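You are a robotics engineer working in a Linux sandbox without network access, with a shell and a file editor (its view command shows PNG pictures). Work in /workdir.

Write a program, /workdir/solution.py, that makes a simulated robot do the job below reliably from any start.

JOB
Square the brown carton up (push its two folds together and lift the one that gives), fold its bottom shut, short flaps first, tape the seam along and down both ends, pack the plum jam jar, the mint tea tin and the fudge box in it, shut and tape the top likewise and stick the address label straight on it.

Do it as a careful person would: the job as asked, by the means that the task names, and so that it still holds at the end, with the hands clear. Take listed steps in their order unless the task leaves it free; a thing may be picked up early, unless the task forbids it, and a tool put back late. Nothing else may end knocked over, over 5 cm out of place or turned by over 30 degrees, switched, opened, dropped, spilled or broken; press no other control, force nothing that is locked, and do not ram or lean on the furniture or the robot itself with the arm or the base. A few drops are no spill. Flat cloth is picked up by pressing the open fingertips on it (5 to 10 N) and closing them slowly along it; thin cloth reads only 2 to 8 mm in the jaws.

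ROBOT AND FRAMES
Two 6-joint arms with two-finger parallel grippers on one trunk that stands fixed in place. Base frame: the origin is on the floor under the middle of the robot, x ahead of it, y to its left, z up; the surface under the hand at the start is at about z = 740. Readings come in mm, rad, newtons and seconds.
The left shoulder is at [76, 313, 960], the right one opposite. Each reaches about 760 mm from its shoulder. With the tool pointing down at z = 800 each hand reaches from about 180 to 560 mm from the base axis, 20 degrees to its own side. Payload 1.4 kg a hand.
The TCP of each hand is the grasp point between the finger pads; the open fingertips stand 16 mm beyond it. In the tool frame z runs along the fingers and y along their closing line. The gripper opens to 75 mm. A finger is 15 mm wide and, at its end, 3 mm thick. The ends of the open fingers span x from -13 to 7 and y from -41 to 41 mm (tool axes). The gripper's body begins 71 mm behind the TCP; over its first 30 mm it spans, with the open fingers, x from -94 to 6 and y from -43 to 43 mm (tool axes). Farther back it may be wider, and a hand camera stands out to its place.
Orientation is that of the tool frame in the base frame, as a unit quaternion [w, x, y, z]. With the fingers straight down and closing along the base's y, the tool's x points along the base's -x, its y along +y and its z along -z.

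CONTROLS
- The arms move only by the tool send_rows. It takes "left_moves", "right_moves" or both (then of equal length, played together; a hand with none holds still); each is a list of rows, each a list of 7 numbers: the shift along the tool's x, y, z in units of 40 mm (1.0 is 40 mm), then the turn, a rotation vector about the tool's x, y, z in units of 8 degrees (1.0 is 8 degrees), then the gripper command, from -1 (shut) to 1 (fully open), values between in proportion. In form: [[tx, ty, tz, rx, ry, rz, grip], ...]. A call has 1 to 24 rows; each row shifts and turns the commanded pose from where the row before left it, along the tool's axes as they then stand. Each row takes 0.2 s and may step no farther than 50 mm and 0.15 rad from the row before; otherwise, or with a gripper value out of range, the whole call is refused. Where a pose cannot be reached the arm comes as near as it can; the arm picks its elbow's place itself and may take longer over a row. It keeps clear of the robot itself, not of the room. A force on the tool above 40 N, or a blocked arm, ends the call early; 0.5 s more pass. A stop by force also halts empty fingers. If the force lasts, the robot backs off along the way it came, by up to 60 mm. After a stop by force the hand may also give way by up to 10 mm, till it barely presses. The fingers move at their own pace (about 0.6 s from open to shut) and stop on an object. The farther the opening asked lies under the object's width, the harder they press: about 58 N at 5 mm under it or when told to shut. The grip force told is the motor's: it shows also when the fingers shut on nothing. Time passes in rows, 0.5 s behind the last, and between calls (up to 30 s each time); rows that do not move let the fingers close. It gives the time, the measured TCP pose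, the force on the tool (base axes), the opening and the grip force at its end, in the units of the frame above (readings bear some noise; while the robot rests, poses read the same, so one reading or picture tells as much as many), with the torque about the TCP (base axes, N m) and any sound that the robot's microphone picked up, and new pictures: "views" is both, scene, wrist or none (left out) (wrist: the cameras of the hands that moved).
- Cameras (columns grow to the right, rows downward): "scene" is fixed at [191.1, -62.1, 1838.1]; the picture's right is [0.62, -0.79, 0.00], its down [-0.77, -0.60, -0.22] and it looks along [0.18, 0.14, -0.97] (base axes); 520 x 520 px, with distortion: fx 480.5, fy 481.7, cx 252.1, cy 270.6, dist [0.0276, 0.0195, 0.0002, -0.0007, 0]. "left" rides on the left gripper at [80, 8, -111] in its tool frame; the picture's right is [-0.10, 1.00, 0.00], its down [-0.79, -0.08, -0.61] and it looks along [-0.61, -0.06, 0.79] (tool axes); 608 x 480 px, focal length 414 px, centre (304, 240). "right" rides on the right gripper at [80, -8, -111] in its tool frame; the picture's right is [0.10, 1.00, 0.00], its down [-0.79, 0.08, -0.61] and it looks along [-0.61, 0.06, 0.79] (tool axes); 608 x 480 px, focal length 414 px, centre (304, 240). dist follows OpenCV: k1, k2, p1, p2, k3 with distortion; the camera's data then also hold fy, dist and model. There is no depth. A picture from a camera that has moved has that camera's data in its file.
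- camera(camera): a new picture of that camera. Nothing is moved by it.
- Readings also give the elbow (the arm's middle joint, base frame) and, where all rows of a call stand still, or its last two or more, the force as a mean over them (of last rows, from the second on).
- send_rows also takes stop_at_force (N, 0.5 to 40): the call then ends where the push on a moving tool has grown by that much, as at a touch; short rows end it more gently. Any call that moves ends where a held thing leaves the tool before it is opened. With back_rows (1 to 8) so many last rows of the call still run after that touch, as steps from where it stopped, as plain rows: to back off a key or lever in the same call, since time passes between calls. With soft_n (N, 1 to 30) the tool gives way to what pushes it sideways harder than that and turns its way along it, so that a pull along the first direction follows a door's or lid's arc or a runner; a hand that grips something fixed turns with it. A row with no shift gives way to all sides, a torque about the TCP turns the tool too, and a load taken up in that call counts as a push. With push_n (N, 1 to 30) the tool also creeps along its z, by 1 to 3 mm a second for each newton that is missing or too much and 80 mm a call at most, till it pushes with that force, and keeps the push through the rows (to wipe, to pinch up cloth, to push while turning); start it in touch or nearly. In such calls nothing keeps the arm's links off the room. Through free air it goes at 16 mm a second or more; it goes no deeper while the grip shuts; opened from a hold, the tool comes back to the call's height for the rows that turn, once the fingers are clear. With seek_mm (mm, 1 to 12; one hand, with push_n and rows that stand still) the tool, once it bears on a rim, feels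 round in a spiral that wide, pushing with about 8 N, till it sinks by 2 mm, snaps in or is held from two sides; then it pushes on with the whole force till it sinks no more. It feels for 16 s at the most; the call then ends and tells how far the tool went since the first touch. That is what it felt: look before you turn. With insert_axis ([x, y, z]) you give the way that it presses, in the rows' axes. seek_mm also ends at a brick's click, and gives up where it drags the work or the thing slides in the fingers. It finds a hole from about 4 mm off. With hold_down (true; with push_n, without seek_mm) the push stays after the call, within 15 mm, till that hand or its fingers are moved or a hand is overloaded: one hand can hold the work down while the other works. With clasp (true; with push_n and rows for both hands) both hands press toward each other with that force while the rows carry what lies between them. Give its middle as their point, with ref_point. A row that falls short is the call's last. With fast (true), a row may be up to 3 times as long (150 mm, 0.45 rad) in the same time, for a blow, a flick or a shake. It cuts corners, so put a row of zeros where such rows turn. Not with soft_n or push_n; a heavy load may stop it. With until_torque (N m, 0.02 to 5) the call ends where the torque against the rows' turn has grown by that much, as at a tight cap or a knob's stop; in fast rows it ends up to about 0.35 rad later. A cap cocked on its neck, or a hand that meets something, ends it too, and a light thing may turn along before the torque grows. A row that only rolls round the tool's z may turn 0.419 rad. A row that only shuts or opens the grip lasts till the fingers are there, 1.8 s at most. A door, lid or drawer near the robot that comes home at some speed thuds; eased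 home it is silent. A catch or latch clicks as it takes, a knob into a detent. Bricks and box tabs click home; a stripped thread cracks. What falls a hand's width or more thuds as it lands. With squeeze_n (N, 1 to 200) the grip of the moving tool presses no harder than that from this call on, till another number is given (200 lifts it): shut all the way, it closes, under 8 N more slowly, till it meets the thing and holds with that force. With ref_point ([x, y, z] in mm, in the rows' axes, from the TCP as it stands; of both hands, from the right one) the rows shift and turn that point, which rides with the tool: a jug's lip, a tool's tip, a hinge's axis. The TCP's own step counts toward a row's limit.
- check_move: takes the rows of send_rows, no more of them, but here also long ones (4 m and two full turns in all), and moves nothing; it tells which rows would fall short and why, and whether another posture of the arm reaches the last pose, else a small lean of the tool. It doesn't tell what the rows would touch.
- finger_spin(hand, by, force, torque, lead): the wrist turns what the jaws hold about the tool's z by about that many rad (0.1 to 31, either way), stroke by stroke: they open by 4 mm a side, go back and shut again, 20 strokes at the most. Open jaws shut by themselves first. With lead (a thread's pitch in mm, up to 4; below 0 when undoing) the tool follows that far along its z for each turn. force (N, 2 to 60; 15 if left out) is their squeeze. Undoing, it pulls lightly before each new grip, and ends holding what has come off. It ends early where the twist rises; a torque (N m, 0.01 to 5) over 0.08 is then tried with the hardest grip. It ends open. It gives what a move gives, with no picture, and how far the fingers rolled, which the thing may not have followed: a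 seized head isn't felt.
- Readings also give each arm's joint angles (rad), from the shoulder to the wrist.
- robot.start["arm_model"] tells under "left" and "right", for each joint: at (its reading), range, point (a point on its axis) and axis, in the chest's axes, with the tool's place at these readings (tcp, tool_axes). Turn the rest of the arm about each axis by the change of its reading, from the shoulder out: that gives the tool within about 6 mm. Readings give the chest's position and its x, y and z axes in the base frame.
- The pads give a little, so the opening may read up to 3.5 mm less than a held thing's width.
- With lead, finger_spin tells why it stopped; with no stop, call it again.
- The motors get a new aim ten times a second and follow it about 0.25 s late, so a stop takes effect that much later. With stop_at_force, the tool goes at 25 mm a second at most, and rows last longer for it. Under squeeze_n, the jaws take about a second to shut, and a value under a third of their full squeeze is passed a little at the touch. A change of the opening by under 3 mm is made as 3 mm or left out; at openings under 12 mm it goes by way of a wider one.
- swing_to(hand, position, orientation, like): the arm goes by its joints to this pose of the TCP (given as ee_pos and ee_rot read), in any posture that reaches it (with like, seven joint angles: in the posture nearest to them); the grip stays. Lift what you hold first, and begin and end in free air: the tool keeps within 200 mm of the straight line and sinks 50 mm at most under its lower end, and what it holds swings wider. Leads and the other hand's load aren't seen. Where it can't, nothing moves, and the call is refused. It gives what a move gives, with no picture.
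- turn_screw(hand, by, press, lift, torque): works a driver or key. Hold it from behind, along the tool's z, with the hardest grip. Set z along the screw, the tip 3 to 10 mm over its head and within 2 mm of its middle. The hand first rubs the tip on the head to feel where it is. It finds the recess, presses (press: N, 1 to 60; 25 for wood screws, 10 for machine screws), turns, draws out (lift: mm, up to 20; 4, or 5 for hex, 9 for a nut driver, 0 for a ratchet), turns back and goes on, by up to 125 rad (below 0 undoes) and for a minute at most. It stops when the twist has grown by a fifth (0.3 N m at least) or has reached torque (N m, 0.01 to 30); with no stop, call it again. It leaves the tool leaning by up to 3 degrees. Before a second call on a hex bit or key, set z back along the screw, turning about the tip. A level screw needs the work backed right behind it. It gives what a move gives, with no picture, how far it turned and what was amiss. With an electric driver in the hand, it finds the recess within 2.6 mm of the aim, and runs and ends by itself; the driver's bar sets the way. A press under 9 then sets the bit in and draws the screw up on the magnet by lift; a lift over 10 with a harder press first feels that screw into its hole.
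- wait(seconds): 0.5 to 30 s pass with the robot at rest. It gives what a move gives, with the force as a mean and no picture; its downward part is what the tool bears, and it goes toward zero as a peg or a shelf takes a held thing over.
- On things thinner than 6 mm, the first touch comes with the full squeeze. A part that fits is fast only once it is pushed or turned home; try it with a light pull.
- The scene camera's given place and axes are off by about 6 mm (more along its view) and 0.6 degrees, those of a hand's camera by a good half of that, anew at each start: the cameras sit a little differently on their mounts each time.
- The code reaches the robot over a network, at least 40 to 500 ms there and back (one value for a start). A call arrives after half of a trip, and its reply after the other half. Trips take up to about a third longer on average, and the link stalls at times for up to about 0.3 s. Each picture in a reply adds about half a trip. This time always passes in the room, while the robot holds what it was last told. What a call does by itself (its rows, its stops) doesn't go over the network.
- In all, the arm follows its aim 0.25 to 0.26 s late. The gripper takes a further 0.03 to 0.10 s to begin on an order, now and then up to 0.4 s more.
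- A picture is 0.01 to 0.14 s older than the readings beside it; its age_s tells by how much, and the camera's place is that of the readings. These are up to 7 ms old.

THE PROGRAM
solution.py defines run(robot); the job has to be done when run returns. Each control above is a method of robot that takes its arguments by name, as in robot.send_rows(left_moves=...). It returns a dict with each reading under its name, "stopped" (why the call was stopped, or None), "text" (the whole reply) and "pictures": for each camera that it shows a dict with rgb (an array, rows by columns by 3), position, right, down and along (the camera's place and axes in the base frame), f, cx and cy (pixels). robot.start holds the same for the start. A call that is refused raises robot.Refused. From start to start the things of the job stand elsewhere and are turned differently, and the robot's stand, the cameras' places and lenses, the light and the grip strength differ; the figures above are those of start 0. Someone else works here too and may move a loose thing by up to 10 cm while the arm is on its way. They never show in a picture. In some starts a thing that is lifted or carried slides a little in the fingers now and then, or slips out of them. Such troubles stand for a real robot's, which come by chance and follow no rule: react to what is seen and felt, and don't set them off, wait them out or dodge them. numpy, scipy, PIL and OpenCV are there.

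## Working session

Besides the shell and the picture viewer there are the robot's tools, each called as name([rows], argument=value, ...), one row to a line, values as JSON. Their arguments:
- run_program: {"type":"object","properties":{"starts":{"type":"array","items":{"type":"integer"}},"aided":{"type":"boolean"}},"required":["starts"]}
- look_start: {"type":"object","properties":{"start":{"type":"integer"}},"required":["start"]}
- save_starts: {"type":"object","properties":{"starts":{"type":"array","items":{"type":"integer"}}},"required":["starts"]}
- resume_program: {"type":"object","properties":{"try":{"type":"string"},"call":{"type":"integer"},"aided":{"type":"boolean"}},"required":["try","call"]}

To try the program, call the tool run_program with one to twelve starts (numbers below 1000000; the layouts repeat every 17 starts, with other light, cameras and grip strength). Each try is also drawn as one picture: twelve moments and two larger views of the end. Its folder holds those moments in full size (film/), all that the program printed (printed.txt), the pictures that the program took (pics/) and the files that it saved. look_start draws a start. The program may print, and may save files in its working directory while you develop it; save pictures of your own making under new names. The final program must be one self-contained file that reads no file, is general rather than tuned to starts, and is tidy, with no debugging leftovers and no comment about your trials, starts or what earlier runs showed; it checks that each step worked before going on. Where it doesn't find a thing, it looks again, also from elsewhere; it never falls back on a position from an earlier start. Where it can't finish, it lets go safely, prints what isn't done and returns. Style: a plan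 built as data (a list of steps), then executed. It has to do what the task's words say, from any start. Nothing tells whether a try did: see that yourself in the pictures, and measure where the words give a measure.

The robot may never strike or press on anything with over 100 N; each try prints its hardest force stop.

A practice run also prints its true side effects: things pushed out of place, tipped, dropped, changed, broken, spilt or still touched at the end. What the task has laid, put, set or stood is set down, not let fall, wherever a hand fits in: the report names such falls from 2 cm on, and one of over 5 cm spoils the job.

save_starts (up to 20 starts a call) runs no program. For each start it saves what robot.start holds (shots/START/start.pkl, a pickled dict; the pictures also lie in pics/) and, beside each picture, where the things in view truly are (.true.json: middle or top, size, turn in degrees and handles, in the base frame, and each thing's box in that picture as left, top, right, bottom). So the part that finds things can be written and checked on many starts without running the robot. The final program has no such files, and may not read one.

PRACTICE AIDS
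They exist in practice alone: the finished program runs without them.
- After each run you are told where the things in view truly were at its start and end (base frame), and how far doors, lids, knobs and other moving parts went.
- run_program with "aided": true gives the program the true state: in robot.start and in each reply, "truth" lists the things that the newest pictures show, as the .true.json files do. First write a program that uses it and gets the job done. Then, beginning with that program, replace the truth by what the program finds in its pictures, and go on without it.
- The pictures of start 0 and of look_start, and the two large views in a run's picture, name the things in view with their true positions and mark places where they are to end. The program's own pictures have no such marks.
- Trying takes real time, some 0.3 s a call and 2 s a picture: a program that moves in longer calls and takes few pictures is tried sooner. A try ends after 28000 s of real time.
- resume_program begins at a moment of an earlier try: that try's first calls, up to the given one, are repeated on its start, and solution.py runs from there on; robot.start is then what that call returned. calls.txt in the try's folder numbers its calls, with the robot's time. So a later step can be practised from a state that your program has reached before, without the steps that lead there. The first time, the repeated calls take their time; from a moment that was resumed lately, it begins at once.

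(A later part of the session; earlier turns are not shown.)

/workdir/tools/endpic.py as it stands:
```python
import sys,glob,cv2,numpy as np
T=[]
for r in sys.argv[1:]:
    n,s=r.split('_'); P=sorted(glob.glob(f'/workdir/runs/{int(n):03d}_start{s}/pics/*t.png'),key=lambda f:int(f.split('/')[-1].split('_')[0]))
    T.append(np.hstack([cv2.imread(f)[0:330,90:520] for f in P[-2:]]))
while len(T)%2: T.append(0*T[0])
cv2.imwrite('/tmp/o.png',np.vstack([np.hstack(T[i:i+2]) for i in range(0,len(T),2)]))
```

```bash
cd /workdir && cat src/ORDER && wc -l src/*.py && ls tools exp && cat tools/b && cat exp/all.py && cat exp/aid.py
```

```text
src/kin.py src/cam.py src/body.py src/arm.py src/calib.py src/fit.py src/carton.py src/survey.py src/square.py
src/gun.py
src/turn.py
src/flaps.py
src/tape.py
src/pack.py
src/label.py
src/find.py
src/see.py src/watch.py src/job.py
   345 src/arm.py
   203 src/body.py
   119 src/calib.py
    59 src/cam.py
    47 src/carton.py
   127 src/find.py
    88 src/fit.py
   212 src/flaps.py
   105 src/gun.py
   262 src/job.py
   227 src/kin.py
    68 src/label.py
   172 src/pack.py
    86 src/see.py
   169 src/square.py
    44 src/survey.py
   111 src/tape.py
   130 src/turn.py
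   189 src/watch.py
  2763 total
exp:
aid.py
all.py
base.py
c1.py
chest.py
dev.py
e1.py
e2.py
e3.py
e4.py
e5.py
e6.py
e7.py
e8.py
e9.py
f1.py
g1.py
g2.py
k1.py
k2.py
k3.py
k4.py
l1.py
l2.py
l3.py
l4.py
p1.py
p2.py
p3.py
probe.py
q1.py
q2.py
q3.py
q4.py
q5.py
q6.py
q7.py
r.py
s1.py
t1.py
t2.py
t3.py
t4.py
tapeaid.py
u1.py
u2.py
u3.py
v1.py

tools:
b
ba.py
build.sh
calcheck.py
common.py
crop.py
dry
endpic.py
ev_carton.py
last
mont.py
o
ortho.py
par
rel.py
s
short.py
show_carton.py
sim.py
sub.py
t
tips.py
truth.pkl
undef.py
#!/bin/bash
cd /workdir; cat $(cat src/ORDER) exp/dev.py exp/aid.py $1 > solution.py; python3 - <<'P'
g={'__name__':'sol'}; import os; s=open('solution.py').read(); os.makedirs('/tmp/dry',exist_ok=True); os.chdir('/tmp/dry'); exec(compile(s,'solution.py','exec'),g)
for r in g['RESUME'] or (): print('resume',os.path.basename(g['_rundir'](r[0])),'call',g['load_state'](*r)[0],g['call_time'](*r))
P
python3 tools/undef.py solution.py


# ---- truth stand-ins and data collection
DRY_=lambda: globals().get('DRY')
def all_truth(job):
    t={x['name']:x for x in job.robot.start.get('truth',[])}
    for e in job.robot.log:
        for x in e['r'].get('truth',[]): t[x['name']]=x
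    return t
def recent_truth(job,n):
    return {x['name']:x for e in job.robot.log[-n:] for x in e['r'].get('truth',[])}
def true_carton(t,old=None):
    W=['front','right','back','left']; fl=np.zeros(8) if old is None else old[1].copy(); sh=2.0 if old is None else old[0]; A=[];B=[]
    for n,e in t.items():
        w=n.split()[2:]
        if not n.startswith('brown carton') or 'now' not in e: continue
        if w[1]=='wall': sh=180-e['now'] if w[0]=='back' else e['now']
        else: fl[W.index(w[0])+4*(w[1]=='top')]=e['now']
    S=Carton(np.eye(4),sh,fl).shapes()
    for n,e in t.items():
        w=n.split()[2:]
        if not n.startswith('brown carton') or w==['inside']: continue
        k=0 if not w else W.index(w[0])+{'wall':0,'bottom':4,'top':8}[w[1]]
        A.append(S[k].T[:3,3]); B.append(e['centre'])
        if 'axis' in e and k>3: A.append(Carton(np.eye(4),sh,fl).frames()[k,:3,3]); B.append(e['pivot'])
    A,B=np.array(A),np.array(B,float); R=Rotation.align_vectors(B-B.mean(0),A-A.mean(0))[0].as_matrix()
    return pose(B.mean(0)-R@A.mean(0),R),sh,fl
def carton_of(job,t):
    T,sh,fl=true_carton(t,getattr(job,'_tc',None)); job._tc=(sh,fl)
    V=[Carton(T,sh,fl),Carton(T@turned(rx(180)),180-sh,fl[[6,5,4,7,2,1,0,3]])]
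    V+=[Carton(c.T@turned(rz(180)),c.shear,c.flaps[[2,3,0,1,6,7,4,5]]) for c in V]
    return min(V,key=lambda c:gap(c.T,job.carton.T)[1])
def cstr(c): return ' '.join(f"at {c.T[:3,3].round()} x{(c.T[:3,0]*100).round()} z{(c.T[:3,2]*100).round()} sh{c.shear:.0f} fl{c.flaps.astype(int)}".replace('.','').split())
def peek(job,cams=('scene',),say=True):
    t={}
    for c in cams: t.update(truth(job,c))
    c=carton_of(job,t)
    if say: print('  ',job.robot.n,cstr(c))
    return c
def keep(job,kind,**d):
    os.makedirs('data',exist_ok=True)
    with open(f'data/{job.robot.n:04d}_{kind}.pkl','wb') as f: _P(f).dump(dict(d,step=getattr(job,'_what',''),things=job.things,places=dict(job.places),poses={h:a.pose for h,a in job.arms.items()}))
def true_places(t):
    P={n:vec(*t[n]['centre'][:2],t[n]['yaw']) for n in (FUDGE,JAR,TIN) if n in t}
    if 'gift tray' in t: P['tray']=vec(*t['gift tray']['centre'][:2],t['gift tray']['yaw'])
    if 'address label' in t: e=t['address label']; P['feeder']=vec(*apply(flat(*e['centre'][:2],e['yaw']+90),-57*X)[:2],e['yaw']+90)
    if 'blue tape gun' in t: e=t['blue tape gun']; P['gun']=vec(*e['handles'][0][:2],e['yaw'])
    return P
def miss(job,name):
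    p=true_places(all_truth(job)).get(name)
    if p is None or name not in job.places: return ''
    e=job.places[name]-p; e[2]=wrap(e[2],180)*(name not in(JAR,TIN)); return e
def _logged(f):
    def g(job,*a,**k):
        r=f(job,*a,**k); name=[x for x in a if isinstance(x,str) and x in KINDS][0]
        if f.__name__=='locate' and len(a[1])<5: keep(job,'locate',views=a[1],name=name,truth=all_truth(job),ok=r,centre=a[2])
        e=miss(job,name)
        if not r or len(e) and abs(e).max()>4: print('    ',job.robot.n,f.__name__,name,r,job.places.get(name),'err',e)
        return r
    return g
locate,see_near=_logged(locate),_logged(see_near)
_look=Body.look
def look(job,camera):
    v=_look(job,camera); job.robot.views=job.robot.__dict__.get('views',[])[-4:]+[v]; return v
Body.look=look
_see_carton,_see_gun,_see_goods,_shows=see_carton,see_gun_in_hand,see_goods_in_hand,tape_shows
def see_carton(job):
    if job.seen is job.carton and job.seen_at==job.moves: return
    e,n0,before=job.carton,job.robot.n,job.seen
    try: _see_carton(job)
    except Failed: keep(job,'lost',views=job.robot.views,expected=e,seen=before,truth=recent_truth(job,job.robot.n-n0)); raise
    t=recent_truth(job,job.robot.n-n0); c=job.carton; o=''; true=None
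    try:
        true=carton_of(job,t); d=(c.T[:3,3]-true.T[:3,3]); o=' | err %.0f %.0f° sh%.0f fl%s'%(norm(d),gap(c.T,true.T)[1],c.shear-true.shear,(c.flaps-true.flaps)[:4].astype(int))
        if norm(d)<3.5 and gap(c.T,true.T)[1]<2 and abs(c.shear-true.shear)<4 and abs(c.flaps-true.flaps)[:4].max()<6: o=''
    except Exception: pass
    keep(job,'carton',views=job.views,expected=e,seen=before,found=c,true=true,truth=t,holds=job.arms['right'].holds)
    print('    ',job.robot.n,' '.join(f"{c.T[:3,3].round()} y{wrap(bearing(c.T[:,1])-90,180):.0f} sh{c.shear:.0f} {c.flaps[:4].astype(int)}{o}".replace('.','').split()))
    for n,g in job.goods.items():
        if g.packed and n in t and n in job._what: print('      ',n,apply(inv(c.T),t[n]['centre']),'tilt',t[n].get('tilt'))
def tape_shows(job):
    r=_shows(job)
    if not r: print('     tape does not show')
    return r
def see_gun_in_hand(job):
    T=job.arms['right'].pose; n0=job.robot.n; _see_gun(job); G=T@job.gun_in_hand; t=recent_truth(job,job.robot.n-n0).get('blue tape gun')
    keep(job,'gunheld',views=job.robot.views[-3:],G=G,T=T,truth=t,carton=job.carton)
    if t:
        h,c=apply(inv(G),t['handles'][0][:3]),apply(inv(G),t['centre'])-(93.5,16,0); print('     gun',apply(inv(GUN_AS_TAKEN)@job.gun_in_hand,ROLLER)-ROLLER,'err',c+(c-h)*1.4)
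def see_goods_in_hand(job,hand,goods):
    T=job.arms[hand].pose; n0=job.robot.n; F0=T@inv(goods.grasp); _see_goods(job,hand,goods); F=T@inv(goods.grasp); t=recent_truth(job,job.robot.n-n0).get(goods.name)
    keep(job,'goodsheld',views=job.robot.views[-2:],name=goods.name,F=F0,found=F,T=T,truth=t,carton=job.carton); m=goods.size[2]/2*Z
    if t: print('     held',apply(inv(F0)@F,m)-m,'err',apply(inv(F),t['centre'])-m,'tilt',t.get('tilt'),round(np.degrees(np.arccos(F[2,2]))),'w',job.arms[hand].width)
_works=works
def works(job,step):
    n=[k for k,p in enumerate(PLAN) if p is step][0]
    if step.look and step.look.__name__=='see_carton': step=step._replace(look=see_carton)
    job._what=step.what; n0=job.robot.n; print(f'-- {n} {step.what}')
    ok=_works(job,step)
    if ok:
        job._next=n+1
        if n==1: keep(job,'survey',points=job.points,truth=all_truth(job))
        if job.robot.n>n0: mark(job,str(n+1))
    return ok
def main(job):
    job.sounds=[]
    try: carry_out(job,PLAN[getattr(job,'_next',0):globals().get('LAST',99)]); print('DONE')
    except Failed as e: print('GAVE UP',e); leave_off(job); print('LEFT OFF',job.left[0].what,e)
JOB=Job
```

```bash
cd /workdir && cat src/job.py
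```

```text
# ---------------------------------------------------------------- the job

class Job(Body):
    """The robot, and what it has seen of the things and done with them."""

    def __init__(self, robot):
        super().__init__(robot)
        self.places, self.taping_places = {}, {}
        self.goods = {goods.name: goods for goods in goods_to_pack()}
        self.points = self.carton = self.seen = self.seen_at = self.gun_home = self.label = self.trouble = self.left = None
        self.gun_in_hand, self.strip_laid = GUN_AS_TAKEN, False

    def level(self, place):
        """The height that a thing stands at: the tray's floor or the table."""
        inside = "tray" in self.places and np.all(abs(apply(inv(flat(*self.places["tray"])), vec(*place[:2], 0))[:2]) < (95, 80))
        return TABLE + 4 * inside

    def frame(self, name):
        return flat(*self.places[name], self.level(self.places[name]) if name in self.goods else TABLE)

    def put(self, name, place):
        self.places[name] = place
        F = self.frame(name)
        if name == "table":
            self.table = np.float32(apply(F, TABLE_OUTLINE)[:, :2])
        else:
            self.things[name] = [Balls(placed(lying_gun(place), GUN_BALLS))] if name == "gun" else KINDS[name].shapes(F)
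        if name == "feeder":
            self.things["label"] = [Box(F @ pose(LABEL_OUTLINE.mean(0)), (*LABEL, 8))]

    def expect(self, carton):
        self.carton, self.things["carton"] = carton, carton.shapes()

    def back_off(self, hand):
        """Withdraw a hand from whatever it has come near to."""
        arm = self.arms[hand]
        if not arm.holds and self.room(hand, arm.q, arm.width) < 15:
            ways = unit(np.array([Z, -arm.pose[:3, 2], Z - arm.pose[:3, 2]]))
            q = ik(hand, shifted(arm.pose, ways[:, None] * vec(15, 30, 45)[:, None]))
            room = self.room(hand, q, arm.width).sum(1) - 999 * (margin(q).min(1) < 0)
            self.move(step=10, **{hand: shifted(arm.pose, 45 * ways[room.argmax()])})


def places_near(wish, *ranges):
    return nearest(grid(*ranges).T, wish, (1, 1, 2.5))


def plan_squaring(job, place, drifts=((10, 5, 0), (4, 10, -2))):
    """All that is done to the lying carton; it creeps a little meanwhile."""
    if job.carton.shear < LOOSE:
        plan_loosening(job, lying(place, 2))
    plan_pushing(job, lying(place + (6, 0, 0), 12))
    for drift in drifts:
        plan_setting(job, lying(place + drift, 50))
    plan_standing_up(job, lying(place + (4, 8, -5), 92), (place[0], 50, -10))


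def lies_well(job):
    return can(plan_squaring, job, job.carton.base(), [(6, 6, 0)])


def spare(job, plan, *args):
    """How much reach and room a plan has to spare; 0 is plenty."""
    job.worth = 0
    return job.worth if can(plan, job, *args) else -np.inf


def draw_carton_near(job):
    def plan(place):
        plan_slide(job, job.carton, place)
        plan_squaring(job, place)

    def roomy(place):
        return can(job.need_room, lying(place, 2).shapes() + lying(place, FULLY_BENT).shapes(), 4)

    here = spare(job, plan_squaring, job.carton.base())
    if here < -7:
        places = places_near((485, 45, -12), range(380, 516, 15), range(-40, 185, 11), range(-36, 21, 8))
        place = job.best_place(filter(roomy, places), plan, 16)
        if spare(job, plan_squaring, place) > here + 1.5:
            slide(job, place)


def make_loose(job):
    if job.carton.shear < LOOSE:
        loosen(job)


def shut(place, below):
    return Carton(upright(place, below), 90, [48, 90, 48, 90] + [90 * below] * 4)


def taping_places(job, below):
    """Where the carton is best taped, standing on its open flaps or on its bottom; a good place has good ones round it."""
    if below not in job.taping_places:
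        axes = range(395, 546, 15), range(-30, 96, 25), range(-32, 1, 6)
        places = grid(*axes).T
        worths = np.maximum([spare(job, plan_gun_run, shut(place, below)) for place in places], -5)
        around = uniform_filter(worths.reshape([len(axis) for axis in axes]), 3, mode="nearest").ravel() - worths
        hopes = worths + around / 2 - norm((places - (470, 20, -15)) / (400, 150, 25))
        first = np.argsort(-hopes)[:16]
        worths = around[first] / 2 + [spare(job, plan_taping, shut(place, below)) for place in places[first]]
        job.taping_places[below] = places[first[np.argsort(-worths)]][:np.isfinite(worths).sum()]
    return job.taping_places[below]


def stand_carton_up(job):
    places = [*taping_places(job, False)[:6], *places_near((430, 40, -10), range(390, 481, 30), range(10, 101, 30), (-20, 0, 20))]
    stand_up(job, job.best_place(places, lambda place: plan_standing_up(job, job.carton, place), 3))


def bring_to_gun(job):
    places, here = taping_places(job, job.carton.taped), spare(job, plan_taping, job.carton)
    if here < -2 and len(places) and spare(job, plan_taping, shut(places[0], job.carton.taped)) > here + 1:
        shift_carton(job, places, CARTON_WEIGHT + sum(goods.weight for goods in job.goods.values() if goods.packed))


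def packing_places(job):
    def plan(job, place):
        carton = Carton(upright(place, True), 90, [0] * 4 + [90] * 4)
        job.need_room(carton.shapes(), 15)
        for goods in job.goods.values():
            job.best_of(lambda hand, grasp: plan_put_in(job, hand, goods, carton, grasp), itertools.product(HANDS, goods.grasps), 1)

    places = [*taping_places(job, True)[:6], *places_near((450, 30, -15), range(410, 491, 20), (10, 30, 50), (-20, -10))]
    return list(itertools.islice((place for place in places if can(plan, job, place)), 8))


def make_way(job):
    if job.carton.flaps[[0, 2]].max() > 4.5:
        spread_long_flaps(job)


def fold_short_flap(job, k):
    if not can(fold_flap, job, k):
        see_carton(job)
        spread_long_flaps(job)
        see_carton(job)
        fold_flap(job, k)


def fold_second_long_flap(job):
    fold_flap(job, 0 if job.carton.flaps[0] < job.carton.flaps[2] else 2)


def tape(job):
    if not job.holder("gun"):
        take_gun(job)
    tape_seam(job)


def stick_label(job):
    if not job.holder("label"):
        peel_label(job)
    lay_label(job)
    press_label(job)


def clear_hands(job):
    for hand in HANDS * 3:
        if not can(job.park, hand):
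            can(job.back_off, hand)


Step = collections.namedtuple("Step", "what do look done", defaults=(None, None))
TRIES = 5


def closing(end):
    """The steps that shut and tape the end of the carton that is up."""
    return [
        Step(f"fold the {end}'s near short flap", lambda job: fold_short_flap(job, 3), see_carton, lambda job: job.carton.flaps[3] > 35),
        Step(f"crease the {end}'s near short flap", lambda job: crease_flap(job, 3), see_carton, lambda job: job.carton.flaps[3] > 72),
        Step(f"fold the {end}'s far short flap", lambda job: fold_short_flap(job, 1), see_carton, lambda job: job.carton.flaps[1] > 35),
        Step(f"fold the {end}'s first long flap", lambda job: fold_first_long_flap(job, 1), see_carton,
             lambda job: job.carton.flaps[[0, 2]].max() > 35 and job.carton.flaps[1] > 72),
        Step(f"fold the {end}'s second long flap", fold_second_long_flap, see_carton, lambda job: job.carton.flaps[[0, 2]].min() > 35),
        Step(f"bring the {end} within the tape gun's reach", bring_to_gun, see_carton, lambda job: can(plan_taping, job, job.carton)),
        Step(f"tape the {end}", tape, see_tape, lambda job: job.strip_laid),
        Step("lay the tape gun down", put_gun_down, None, lambda job: not job.holder("gun")),
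    ]


PLAN = [
    Step("look round", survey),
    Step("find the things", find_things),
    Step("draw the flat carton within reach", draw_carton_near, see_carton, lies_well),
    Step("lift the fold that gives", make_loose, see_carton, lambda job: job.carton.shear > 35 or job.carton.shear >= LOOSE and lies_well(job)),
    Step("push the folds together", push_folds, see_carton, lambda job: job.carton.shear > 35),
    Step("set the carton square", set_square, see_carton, lambda job: job.carton.shear > 76),
    Step("stand the carton bottom up", stand_carton_up, see_carton, lambda job: job.carton.T[2, 2] > 0.9),
    *closing("bottom"),
    Step("turn the carton on its end", lambda job: turn_on_end(job, packing_places(job)), see_carton, lambda job: job.carton.T[2, 2] < 0.5),
    Step("turn the carton open end up", lambda job: turn_open_end_up(job, packing_places(job)), see_carton, lambda job: job.carton.taped),
    Step("spread flaps that lean in", make_way, see_carton, lambda job: True),
    *[Step(f"pack the {name}", lambda job, name=name: pack(job, name), see_carton, lambda job, name=name: job.goods[name].packed)
      for name in (FUDGE, JAR, TIN)],
    *closing("top"),
    Step("put the tape gun back", put_gun_back, lambda job: find(job, "gun"), gun_is_home),
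    Step("stick the label on", stick_label),
    Step("take the hands away", clear_hands, see_carton),
]


def attempt(job, what, action):
    """Gives what went wrong, if anything did."""
    try:
        action(job)
    except (Failed, job.robot.Refused) as error:
        print(f"trouble as I {what}: {error}")
        for hand in HANDS:
            with contextlib.suppress(Failed, job.robot.Refused):
                job.back_off(hand)
        return str(error)
    return None


def works(job, step):
    """Try a step and look at the outcome; one with no check has worked when nothing went wrong in it."""
    job.trouble = attempt(job, step.what, step.do)
    if step.look and all(attempt(job, "look at the work", step.look) for _ in range(2)):
        raise Failed("I cannot see how the work stands")
    return step.done(job) if step.done else not job.trouble


def carry_out(job, steps):
    """Do each step till it is seen to have worked; where a failure has undone the steps before, go back to them."""
    n, failures = 0, collections.Counter()
    while n < len(steps):
        job.left = steps[n:]
        if works(job, steps[n]):
            n += 1
            continue
        failures[n] += 1
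        if failures[n] == TRIES:
            raise Failed(job.trouble or "it did not work")
        while n and steps[n - 1].done and not steps[n - 1].done(job):
            n -= 1


def leave_off(job):
    """Set down what the hands hold and take them away."""
    for hand in HANDS:
        held = job.arms[hand].holds
        if held in job.goods:
            attempt(job, "set the goods back", lambda job: set_back(job, hand, job.goods[held]))
        elif held:
            attempt(job, f"put the {held} down", put_gun_down if held == "gun" else lay_label)
    if job.gun_home is not None and not job.holder("gun") and not gun_is_home(job):
        attempt(job, "put the tape gun back", put_gun_back)
    attempt(job, "take the hands away", clear_hands)


def run(robot):
    job = Job(robot)
    try:
        carry_out(job, PLAN)
        print("The carton is packed, taped and labelled.")
    except Failed as error:
        leave_off(job)
        print(f"I could not {job.left[0].what}: {error}. Not done: {'; '.join(step.what for step in job.left)}.")
```

```bash
cd /workdir && cat src/pack.py src/see.py
```

```text
# ---------------------------------------------------------------- packing

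FUDGE, JAR, TIN = "fudge box", "plum jam jar", "mint tea tin"
FLOOR = TABLE + 8
# Ways down into the carton: the height over the floor, how far ahead of the spot, and how far tipped back.
# The hand barely fits, and its camera has to pass the near flap's edge with room to spare.
LENGTHWISE_IN = np.array([(205, 24, 15), (130, 24, 15), (95, 21, 13), (62, 10, 6), (35, 2, 0), (0, 0, 0)])
INTO_CORNER = np.array([(205, -12, 0), (150, -12, 0), (100, -8, 0), (55, 0, 0), (25, 0, 0), (0, 0, 0)])


class Goods:
    """A thing to pack; its frame is in the middle of its foot. Its spot leaves the near flap room to swing in."""

    def __init__(self, name, size, squeeze, weight, spot, way, grips):
        self.name, self.size, self.squeeze, self.weight = name, vec(*size), squeeze, weight
        self.spot, self.way, self.round = vec(*spot), way, size[0] == size[1]
        self.grasps = [pose((along, 0, size[2] - depth), down(0, lean)) @ pose(-TOE) for lean, along, depth in grips]
        self.opening, self.taken_at, self.grasp, self.packed = size[1] + 19, None, None, False

    def in_place(self, carton):
        return carton.T @ pose((*self.spot, FLOOR - carton.T[2, 3]))

    def shape(self, T):
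        return (Cylinder if self.round else Box)(T @ pose(self.size[2] / 2 * Z), self.size)

    def balls(self):
        x, y, height = self.size / 2 - 8
        rim = circle(y, 0, 8) if self.round else grid(np.linspace(-x, x, 4), (-y, y), (0,)).T
        return np.c_[np.vstack([rim, rim + (2 * height + 8) * Z]), np.full(2 * len(rim), 8)]


def goods_to_pack():
    slanting = [(lean, 0, 24) for lean in range(45, 61, 5)]
    return [Goods(FUDGE, (100, 45, 40), 22, 1.6, (3, 0), LENGTHWISE_IN, ((15, 20, 28), (20, 28, 28), (24, 34, 28))),
            Goods(JAR, (54, 54, 68), 35, 2.4, (81, 44), INTO_CORNER, slanting),
            Goods(TIN, (51, 51, 70), 22, 1.2, (82, -40), INTO_CORNER, slanting)]


def picking(grasps):
    """Hand poses before a grasp, at it and with the thing lifted."""
    return np.stack([shifted(grasps @ pose(-25 * Z), 35 * Z), grasps, shifted(grasps, 40 * Z)], -3)


def plan_pick(job, hand, goods, F, grasp):
    heading, = grid(range(0, 360, 10) if goods.round else (0, 180))
    paths = picking(F @ turned(rz(heading)) @ grasp)
    return job.best(hand, paths, goods.opening, want=20, but=("arm", goods.name), touching=("table", "tray"))


def plan_put_in(job, hand, goods, carton, grasp):
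    """The hand's way down into the carton, leaning away from the wall that the spot is next to."""
    heights, ahead, tipped = goods.way.T
    aside = np.sign(goods.spot[1])
    yaw, tilt = grid(range(0, 17, 4), range(4, 15, 2)) * abs(aside)
    spots = np.c_[goods.spot[0] + ahead, goods.spot[1] * np.interp(heights, (55, 150), (1, 0.85)), heights + FLOOR - carton.T[2, 3]]
    spots = spots + np.outer(sin(tilt), goods.size[1] / 2 * Z)[:, None]
    paths = carton.T @ pose(spots, (rz(aside * yaw) @ rx(aside * tilt))[:, None] @ ry(-tipped)) @ grasp
    inside = [Box(b.T, 2 * b.half - (0, 4, 0)) for b in carton.shapes()] + [g.shape(g.in_place(carton)) for g in job.goods.values() if g.packed]
    return job.best(hand, paths, goods.size[1] + 7, tilt / 20 + yaw / 80, want=9, but=("arm", "carton", goods.name),
                    avoid=[inside] * len(heights), load=NOTHING)


def plan_packing(job, goods, F):
    """A hand and a grasp with which the goods can be picked up from F and go into the carton."""
    def plan(hand, grasp):
        plan_pick(job, hand, goods, F, grasp)
        plan_put_in(job, hand, goods, job.carton, grasp)
        return hand, grasp

    return job.best_of(plan, itertools.product(HANDS, goods.grasps))


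def plan_moving(job, hand, goods, F, goal):
    """The way to move the goods over the table with whatever grasp the hand can make; they roll into line as it shuts."""
    if clearance(placed(goal, goods.balls()), job.shapes(("table", goods.name))) < 12:
        raise Failed(f"no room for the {goods.name}")
    job.need_table(*apply(goal, rectangle(*goods.size[:2])))
    headings = range(0, 360, 30 if goods.round else 180)
    lean, heading, flip, roll, twist, along = grid(range(-50, 61, 10), headings, headings,
                                                   *[(0,)] * 3 if goods.round else (range(-12, 13, 6), (-14, 0, 14), range(-24, 25, 12)))
    at = turned(rz(heading)) @ pose(np.outer(along, X) + (goods.size[2] - 22) * Z)
    hold = turned(down(0, lean)) @ pose(-TOE)
    paths = np.hstack([picking(F @ at @ turned(rz(twist) @ rx(roll)) @ hold), picking(goal @ turned(rz(flip)) @ at @ hold)[:, ::-1]])
    return job.best(hand, paths, goods.opening, abs(lean) / 100 + abs(roll) / 16 + abs(twist) / 28 + abs(along) / 60, want=20,
                    but=("arm", goods.name), touching=("table", "tray"))


def pick_up(job, hand, goods, plan):
    arm = job.arms[hand]
    job.park(OTHER[hand])
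    path = approach(job, hand, goods.name, goods.opening, plan)
    job.ease(**{hand: path[1]})
    job.grasp(hand, goods.size[1] - 10, goods.size[1] + 9, goods.name, path[0], goods.squeeze)
    F = job.frame(goods.name)
    heading = bearing(inv(F) @ path[1, :, 1]) - 90
    F = F @ turned(rz(heading if goods.round else 180 * round(heading / 180)))
    goods.taken_at, goods.grasp = F, inv(F) @ path[1]
    arm.load, arm.weight = placed(inv(goods.grasp), goods.balls()), (goods.weight, apply(inv(goods.grasp), goods.size[2] / 2 * Z))
    job.move(step=12, hold=1, **{hand: path[2]})
    return path


def plan_setting_ready(job, goods):
    """A hand, and a place on the table to which it can move the goods and from which they can be packed."""
    def plan(hand, place):
        plan_moving(job, hand, goods, job.frame(goods.name), flat(*place, TABLE))
        plan_packing(job, goods, flat(*place, TABLE))
        return hand, place

    options = []
    for hand in HANDS:
        spots = grid(range(300, 561, 25), -SIDE[hand] * np.arange(100, 451, 25), (0,) if goods.round else range(-60, 61, 20)).T
        spots = spots[job.on_table(spots) > 65]
        frames = flat(*spots.T, TABLE)
        free = clearance(placed(frames, goods.balls()), job.shapes(("table", goods.name)), 100.0)
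        ease = np.minimum(margin(ik(hand, frames @ goods.grasps[0])), 0.4) + free / 150
        if any(can(plan_moving, job, hand, goods, job.frame(goods.name), F) for F in frames[np.argsort(-ease)[:60:12]]):
            options += [(hand, spot) for spot in spots[np.argsort(-ease)][:60]]
    return job.best_of(plan, options, 4)


def set_down(job, hand, goods, path, place):
    job.travel(hand, path[0])
    job.ease(**{hand: shifted(path[1], 8 * Z)})
    job.move(step=6, hold=1, **{hand: shifted(path[1], -3 * Z)})
    job.put(goods.name, place)
    job.release(hand, goods.opening, path[2])


def set_back(job, hand, goods):
    set_down(job, hand, goods, picking(goods.taken_at @ goods.grasp)[::-1], job.places[goods.name])


def set_ready(job, goods):
    """Set the goods down where they can be taken as the carton needs it."""
    hand, place = plan_setting_ready(job, goods)
    path = pick_up(job, hand, goods, lambda: plan_moving(job, hand, goods, job.frame(goods.name), flat(*place, TABLE)))
    set_down(job, hand, goods, path[3:], place)


def put_in(job, hand, goods):
    arm = job.arms[hand]
    job.travel(hand, plan_put_in(job, hand, goods, job.carton, goods.grasp)[0])
    see_goods_in_hand(job, hand, goods)
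    path = plan_put_in(job, hand, goods, job.carton, goods.grasp)
    job.ease(**{hand: path[1]})
    for k, (T, slack) in enumerate(zip([*path[2:-1], shifted(path[-1], -5 * Z)], (10, 10, 10, 20))):
        job.move(step=8, hold=1, **{hand: T})
        if arm.pose[2, 3] - T[2, 3] > slack:
            job.move(step=12, **{hand: path[k + 1::-1]})
            raise Failed(f"the {goods.name} met something on its way into the carton")
    goods.packed = True
    job.release(hand, goods.size[1] + 7, *path[-2::-1])


def take_goods(job, goods):
    find(job, goods.name)
    if not can(plan_packing, job, goods, job.frame(goods.name)):
        for other in job.goods.values():
            if other is not goods and not other.packed and not can(plan_setting_ready, job, goods):
                set_ready(job, other)
        set_ready(job, goods)
        find(job, goods.name)
    hand, grasp = plan_packing(job, goods, job.frame(goods.name))
    pick_up(job, hand, goods, lambda: plan_pick(job, hand, goods, job.frame(goods.name), grasp))


def pack(job, name):
    if not job.holder(name):
        take_goods(job, job.goods[name])
    put_in(job, job.holder(name), job.goods[name])

# ---------------------------------------------------------------- looking for things

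SURE = {"tray": 0.17, "feeder": 0.6, "gun": 0.38, "carton": 0.48, FUDGE: 0.3, JAR: 0.38, TIN: 0.4}  # least fit of the colours
MOVED = 140.0
TABLE_SPOTS = [(-230, -400), (-280, 40), (-100, 330), (-120, -250), (-300, -300), (-80, -500), (-50, 100), (80, 400), (-230, 270)]


def locate(job, name, views, centre, reach):
    """Note the thing's place if the pictures show it."""
    place, fit = KINDS[name].search(views, centre, reach)
    if fit > SURE[name]:
        job.put(name, KINDS[name].refine([v for v in views if v.hand], place, job.level(place))[0])
    return fit > SURE[name]


def look_for(job, name):
    """Go over the table with the hands' cameras till the thing shows."""
    views = [job.look("scene")]
    for spot in apply(job.frame("table"), np.c_[TABLE_SPOTS, np.zeros(len(TABLE_SPOTS))]):
        hand = HANDS[int(spot[1] < 0)]
        with contextlib.suppress(Failed):
            job.park(OTHER[hand])
            views.append(job.look_at(hand, spot, 370, dip=65))
            if locate(job, name, views, job.places["table"], 620):
                return
    raise Failed(f"the {name} is not to be found")


def find(job, name):
    """Look afresh at a thing, from two sides."""
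    hand = HANDS[int(job.places[name][1] < 0)]
    job.park(OTHER[hand])
    low, high = KINDS[name].edges.min((0, 1)), KINDS[name].edges.max((0, 1))
    target = apply(job.frame(name), (low + high) / 2)
    yaw, size = bearing(target - arm_base(hand)), norm(high - low)
    views = [job.look_at(hand, target - size / 8 * rz(yaw + turn) @ X, 270 + size / 3, yaw + turn, 62) for turn in (-30, 30)]
    if not locate(job, name, views + [job.look("scene")], job.places[name], MOVED):
        look_for(job, name)


def approach(job, hand, name, opening, plan):
    """Go to the start of the planned way to a thing; gives the way once the thing is seen to be where it leads."""
    path = plan()
    for _ in range(3):
        job.travel(hand, path[0], opening)
        before = job.frame(name)
        if not see_near(job, hand, name):
            find(job, name)
        elif gap(before, job.frame(name))[0] < 8:
            return job.frame(name) @ inv(before) @ path
        path = plan()
    raise Failed(f"the {name} does not stay in its place")


def see_near(job, hand, name):
    place, fit = KINDS[name].refine([job.look(hand)], job.places[name], job.level(job.places[name]), 3)
    if fit > 0.25:
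        job.put(name, place)
    return fit > 0.25


def scene_error(job, view):
    """How the scene's camera truly sits, from the things that the hands' cameras have placed."""
    edges = np.vstack([apply(job.frame(name), KINDS[name].edges) for name in job.places])

    def error(x):
        return pose(view.T[:3, 3] + x[..., :3], from_rotvec(x[..., 3:])) @ pose(-view.T[:3, 3])

    covers = job.shapes(("table", "label", "gun"))
    return error(fit_outline([view], lambda x: carried(inv(error(x)), edges), np.zeros(6), vec(5, 5, 7, 0.6, 0.6, 0.6), lambda x: covers, 20)[0])


def find_things(job):
    hands = [v for v in job.views if v.hand]
    job.put("table", KINDS["table"].refine(hands, KINDS["table"].search(job.views, (550, -150), 400)[0])[0])
    job.put("leaflet", leaflet_place(job.points, hands))
    names = ("tray", "feeder", "gun", "carton", FUDGE, JAR, TIN)
    for name in [n for n in names if not locate(job, n, job.views, job.places["table"], 620)]:
        look_for(job, name)
    del job.things["unexplored"]
    job.scene_error = scene_error(job, job.views.pop())
    job.gun_home = job.places["gun"]
    job.seen = lying(job.places["carton"], 2)
    job.expect(job.seen)
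    see_carton(job)
```

```bash
cd /workdir && cat src/find.py src/fit.py; python3 tools/endpic.py 97_140 97_146
```

```text
# ---------------------------------------------------------------- finding things on the table

# Colours are told against the table's: log(red / green), log(blue / green), log(green).
GREEN, BROWN, PINK, ORANGE = (0, 0, 0), (0.41, -0.15, -0.1), (0.42, 0.02, -0.3), (0.52, -0.4, -0.15)
YELLOW, GOLD, MINT, BLUE = (0.35, -0.56, 0.05), (0.41, -0.6, -0.15), (-0.19, -0.06, -0.43), (-0.17, 0.49, -0.4)
WHITE, SLATE = (0.18, 0.15, 0.35), (0.15, 0.18, -0.75)
COLOUR_SPREAD = np.float32([0.08, 0.1, 0.33])
CELL = 4.0


def tints(rgb):
    light = np.log(cv2.GaussianBlur(rgb, (3, 3), 0).astype(np.float32) + 4)
    return np.dstack([light[..., 0] - light[..., 1], light[..., 2] - light[..., 1], light[..., 1]])


def table_tint(views):
    """The commonest green of one camera's pictures."""
    pixels = np.vstack([tints(v.rgb)[::4, ::4].reshape(-1, 3) for v in views])
    pixels = pixels[(pixels[:, 0] + 0.4 * pixels[:, 1] < -0.12) & (pixels[:, 1] < -0.04) & (pixels[:, 2] > 3.9)]
    if len(pixels) < 200:
        raise Failed("the table is not in sight")
    tint = np.median(pixels, 0)
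    for _ in range(6):
        tint = np.median(pixels[norm((pixels - tint) / COLOUR_SPREAD) < 1.2], 0)
    return tint


def likeness(view, colour):
    off = (tints(view.rgb) - view.tint - np.float32(colour)) / COLOUR_SPREAD
    return np.exp(-0.5 * np.sum(off * off, -1))


def colour_share(views, colour, points):
    """How well the colour fits at a grid of points, trusting steep looks most."""
    total, weights = 0, 0.03
    for view in views:
        rays = unit(points - view.T[:3, 3])
        weight = view.sample(points, view.mask.astype(np.float32)) * rays[..., 2] ** 2 * (rays @ view.T[:3, 2] > 0.5)
        total, weights = total + weight * view.sample(points, likeness(view, colour)), weights + weight
    return np.float32(total / weights)


class Kind:
    """How a thing looks in its frame: level patches of colour with their weights, its edges, and its bulk."""

    def __init__(self, yaws, patches, edges, solids=(), shape=Box):
        self.yaws, self.patches, self.edges = yaws, patches, np.vstack(edges)
        self.solids, self.shape = solids, shape

    def shapes(self, F):
        return [self.shape(F @ T, size) for T, size in self.solids]

    def search(self, views, centre, reach):
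        """The place within reach of the centre where the colours fit best, and how well."""
        size = int(max(norm(polygon[:, :2]).max() for _, polygon, _ in self.patches) / CELL) + 2
        axis = CELL * np.arange(-size - int(reach / CELL), size + int(reach / CELL) + 1)
        ground = np.stack(np.broadcast_arrays(centre[0] + axis[:, None], centre[1] + axis, TABLE), -1)
        layers = {(colour, polygon[0, 2]) for colour, polygon, _ in self.patches}
        shares = {(colour, z): colour_share(views, colour, ground + z * Z) for colour, z in layers}
        found = []
        for yaw in self.yaws:
            score = 0
            for colour, polygon, weight in self.patches:
                corners = (polygon @ rz(yaw).T)[:, 1::-1] / CELL + size
                kernel = cv2.fillPoly(np.zeros((2 * size + 1,) * 2, np.float32), [(corners * 16).astype(np.int32)], 1, shift=4)
                score = score + cv2.filter2D(shares[colour, polygon[0, 2]], -1, weight * kernel / kernel.sum())[size:-size, size:-size]
            i, j = np.unravel_index(score.argmax(), score.shape)
            found.append((vec(*ground[i + size, j + size, :2], yaw), score[i, j]))
        return max(found, key=lambda option: option[1])

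    def refine(self, views, place, level=TABLE, spread=7.0):
        turn = 0.6 * spread if len(self.yaws) > 1 else 1e-3
        return fit_outline(views, lambda x: carried(flat(*x.T, level), self.edges), place, (spread, spread, turn),
                           lambda x: self.shapes(flat(*x, level)), rounds=10, tries=100)


def blot(colour, polygon, rim=1.5):
    """A patch of a colour that does not go on round it."""
    middle = polygon.mean(0)
    return [(colour, polygon, 1 + 1 / (rim**2 - 1)), (colour, middle + rim * (polygon - middle), -1 - 1 / (rim**2 - 1))]


def cuboid(a, b, low, high, centre=(0, 0, 0)):
    foot, top = rectangle(a, b, low) + centre, rectangle(a, b, high) + centre
    return np.vstack([loop(foot), loop(top), np.stack([foot, top], 1)])


def round_kind(colour, width, height):
    return Kind((0,), blot(colour, circle(width / 2, height + 3), 1.7), [loop(circle(width / 2, height))],
                [(pose(height / 2 * Z), (width, width, height))], Cylinder)


TABLE_OUTLINE = np.array([(-400, 210, 0), (-170, 610, 0), (425, 610, 0), (425, -610, 0), (-400, -610, 0)], float)
LEAFLET_FACE = pose(132 * Z, ry(27))
HANDLE, HUB, TAPE_ROLL = rectangle(128, 23, 42) + 5 * X, circle(37.6, 54) + ROLL, circle(54.5, 54, 26) + ROLL
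LABEL_OUTLINE = rectangle(*LABEL, 75) + LABEL[0] / 2 * X
FLAT_CARTON = rectangle(2 * FLAP_END, LONG + SHORT + 2 * BOARD, 10) - SHORT / 2 * Y
KINDS = {
    "table": Kind(range(-60, 31, 3), [(GREEN, TABLE_OUTLINE, 5), (GREEN, TABLE_OUTLINE * vec(1.2, 1.15, 1), -4)], [loop(TABLE_OUTLINE)[[0, 1, 4]]]),
    "leaflet": Kind(range(-90, 90), [], [loop(apply(LEAFLET_FACE @ turned(ry(90)), rectangle(297, 420)))],
                    [(LEAFLET_FACE @ pose(42 * X), (80, 420, 297))]),
    "tray": Kind(range(-90, 90, 6), blot(PINK, rectangle(200, 170, 8), 1.3), [loop(rectangle(198, 168, 12))],
                 [(pose(6 * Z), (200, 170, 12))]),
    "feeder": Kind(range(-75, 46, 5), blot(WHITE, LABEL_OUTLINE, 1.35) + [(SLATE, rectangle(120, 120, 75) + 84 * X, 1)],
                   [loop(LABEL_OUTLINE)], [(pose((83, 0, 37)), (118, 120, 74))]),
    "gun": Kind(range(-90, 135, 5), [(BLUE, HANDLE, 0.6), (BLUE, HUB, 0.6), (BLUE, TAPE_ROLL, -0.3), (ORANGE, TAPE_ROLL, 0.4)],
                [loop(HANDLE), loop(HUB), loop(TAPE_ROLL), loop(circle(12, 54, 10) + ROLLER)]),
    "carton": Kind(range(-75, 46, 3), blot(BROWN, FLAT_CARTON, 1.25), [loop(FLAT_CARTON)]),
    FUDGE: Kind(range(-90, 90, 6), blot(YELLOW, rectangle(100, 45, 43)), [cuboid(100, 45, 0, 40)], [(pose(20 * Z), (100, 45, 40))]),
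    JAR: round_kind(GOLD, 54, 68),
    TIN: round_kind(MINT, 51, 70),
}


def leaflet_place(points, views):
    """The leaflet's stand is the one slanting plane on which many of the pictures' shared points lie."""
    points = points[(points[:, 2] > TABLE + 85) & (points[:, 2] < TABLE + 270) & (norm(points[:, :2]) < 1100)]
    yaws = np.arange(-80.0, 41)
    local = np.einsum("nj,kji->kni", points - (TABLE + LEAFLET_FACE[2, 3]) * Z, rz(yaws) @ LEAFLET_FACE[:3, :3])
    counts = np.array([np.histogram(depths, np.arange(200, 1100, 6))[0] for depths in local[..., 0]])
    if counts.max() < 15:
        raise Failed("the leaflet is not in sight")
    k, n = np.unravel_index(counts.argmax(), counts.shape)
    depth = 203 + 6 * n
    across = np.percentile(local[k, abs(local[k, :, 0] - depth) < 7, 1], (2, 98)).mean()
    return KINDS["leaflet"].refine(views, vec(*(rz(yaws[k]) @ vec(depth / cos(27), across, 0))[:2], yaws[k]), spread=12)[0]

# ---------------------------------------------------------------- fitting outlines to pictures

def edge_map(view):
    """For each pixel, the strength and (doubled) direction of the edge there."""
    lab = cv2.cvtColor(view.rgb.astype(np.float32) / 255, cv2.COLOR_RGB2LAB)
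    lab = cv2.GaussianBlur(lab, (0, 0), 0.9)
    gx, gy = (cv2.Sobel(lab, -1, *d) / 8 for d in ((1, 0), (0, 1)))
    power = np.sum(gx * gx + gy * gy, -1)
    floor = (0.4 + 2 * np.median(np.sqrt(power))) ** 2
    turn = np.dstack([np.sum(gx * gx - gy * gy, -1), 2 * np.sum(gx * gy, -1)])
    edges = turn / (power + floor + 0.45 * np.sqrt(power * floor) + 1e-6)[..., None]
    ridge = np.sqrt(power / cv2.dilate(power + 1e-6, np.ones((5, 5))))
    return edges * (ridge * view.mask)[..., None]


def edge_strength(view, points, tangents, blur):
    """How strongly edges run along the tangents at the points (rows by columns)."""
    if view.edges is None:
        view.edges = edge_map(view)
    px = view.project(points).astype(np.float32)
    d = view.project(points[:len(tangents)] + tangents) - px[:len(tangents)]
    normal = np.stack([d[..., 1] ** 2 - d[..., 0] ** 2, -2 * d[..., 0] * d[..., 1]], -1) / (np.sum(d * d, -1)[..., None] + 1e-9)
    blur = blur or np.clip(0.3 * np.median(px.std(0)), 0.6, 6.0)
    return np.sum(normal * cv2.remap(cv2.GaussianBlur(view.edges, (0, 0), blur), px[..., 0], px[..., 1], cv2.INTER_LINEAR), -1)


def loop(points):
    """The segments of a closed line."""
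    points = np.asarray(points, float)
    return np.stack([points, np.roll(points, -1, -2)], -2)


def rectangle(a, b, z=0.0):
    return np.array([(-a / 2, -b / 2, z), (a / 2, -b / 2, z), (a / 2, b / 2, z), (-a / 2, b / 2, z)])


def circle(radius, z=0.0, n=20):
    a = np.arange(n) * 360 / n
    return np.c_[radius * cos(a), radius * sin(a), np.full(n, z)]


def along_segments(segments, step):
    """Points along many sets of like segments, and the direction at each."""
    count = (norm(segments[0, :, 1] - segments[0, :, 0]) / step).astype(int) + 1
    share = np.concatenate([(np.arange(n) + 0.5) / n for n in count])[:, None]
    starts, ways = (np.repeat(a, count, 1) for a in (segments[:, :, 0], segments[:, :, 1] - segments[:, :, 0]))
    return starts + share * ways, unit(ways)


def carried(T, points):
    """Points of a frame, for one pose or many."""
    points = np.asarray(points, float)
    moved = points.reshape(-1, 3) @ np.swapaxes(T[..., :3, :3], -1, -2) + T[..., None, :3, 3]
    return moved.reshape(T.shape[:-2] + points.shape)


def in_sight(view, points, covers):
    px = view.project(points).round().astype(int)
    h, w = view.rgb.shape[:2]
    seen = (apply(inv(view.T), points)[:, 2] > 40) & (px.min(1) > 2) & (px[:, 0] < w - 3) & (px[:, 1] < h - 3)
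    seen[seen] = view.mask[px[seen, 1], px[seen, 0]] > 0
    for shape in covers:
        seen &= ~shape.hides(points, view.T[:3, 3])
    return seen


def fit_outline(views, outline, guess, spread, covers=lambda x: (), rounds=14, tries=250):
    """The parameters for which outline's segments lie best on the pictures' edges, and how well (0 to 1)."""
    rng, mean, cov = np.random.default_rng(1), np.array(guess, float), np.diag(np.square(spread))
    for n in range(rounds + 1):
        x = rng.multivariate_normal(mean, cov, tries * (4 if n == 0 else 1)) if n < rounds else mean[None]
        x[0] = mean
        points, tangents = along_segments(outline(x), 7)
        score, total, hiding = np.zeros(len(x)), 0, covers(mean)
        for view in views:
            seen = in_sight(view, points[0], hiding)
            if seen.sum() > 2:
                score += edge_strength(view, points[:, seen], tangents[:1, seen], None).sum(1)
                total += seen.sum()
        if total < 10:
            return mean, 0.0
        score = score / total - 0.002 * np.sum(((x - guess) / spread) ** 2, 1) * (n < rounds)
        if n < rounds:
            best = x[np.argsort(-score)[:tries // 10]]
            cov = 0.75 * (best - best.mean(0)).T @ (best - best.mean(0)) / len(best) + 0.25 * cov
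            mean = best.mean(0)
    return mean, score[0]
```

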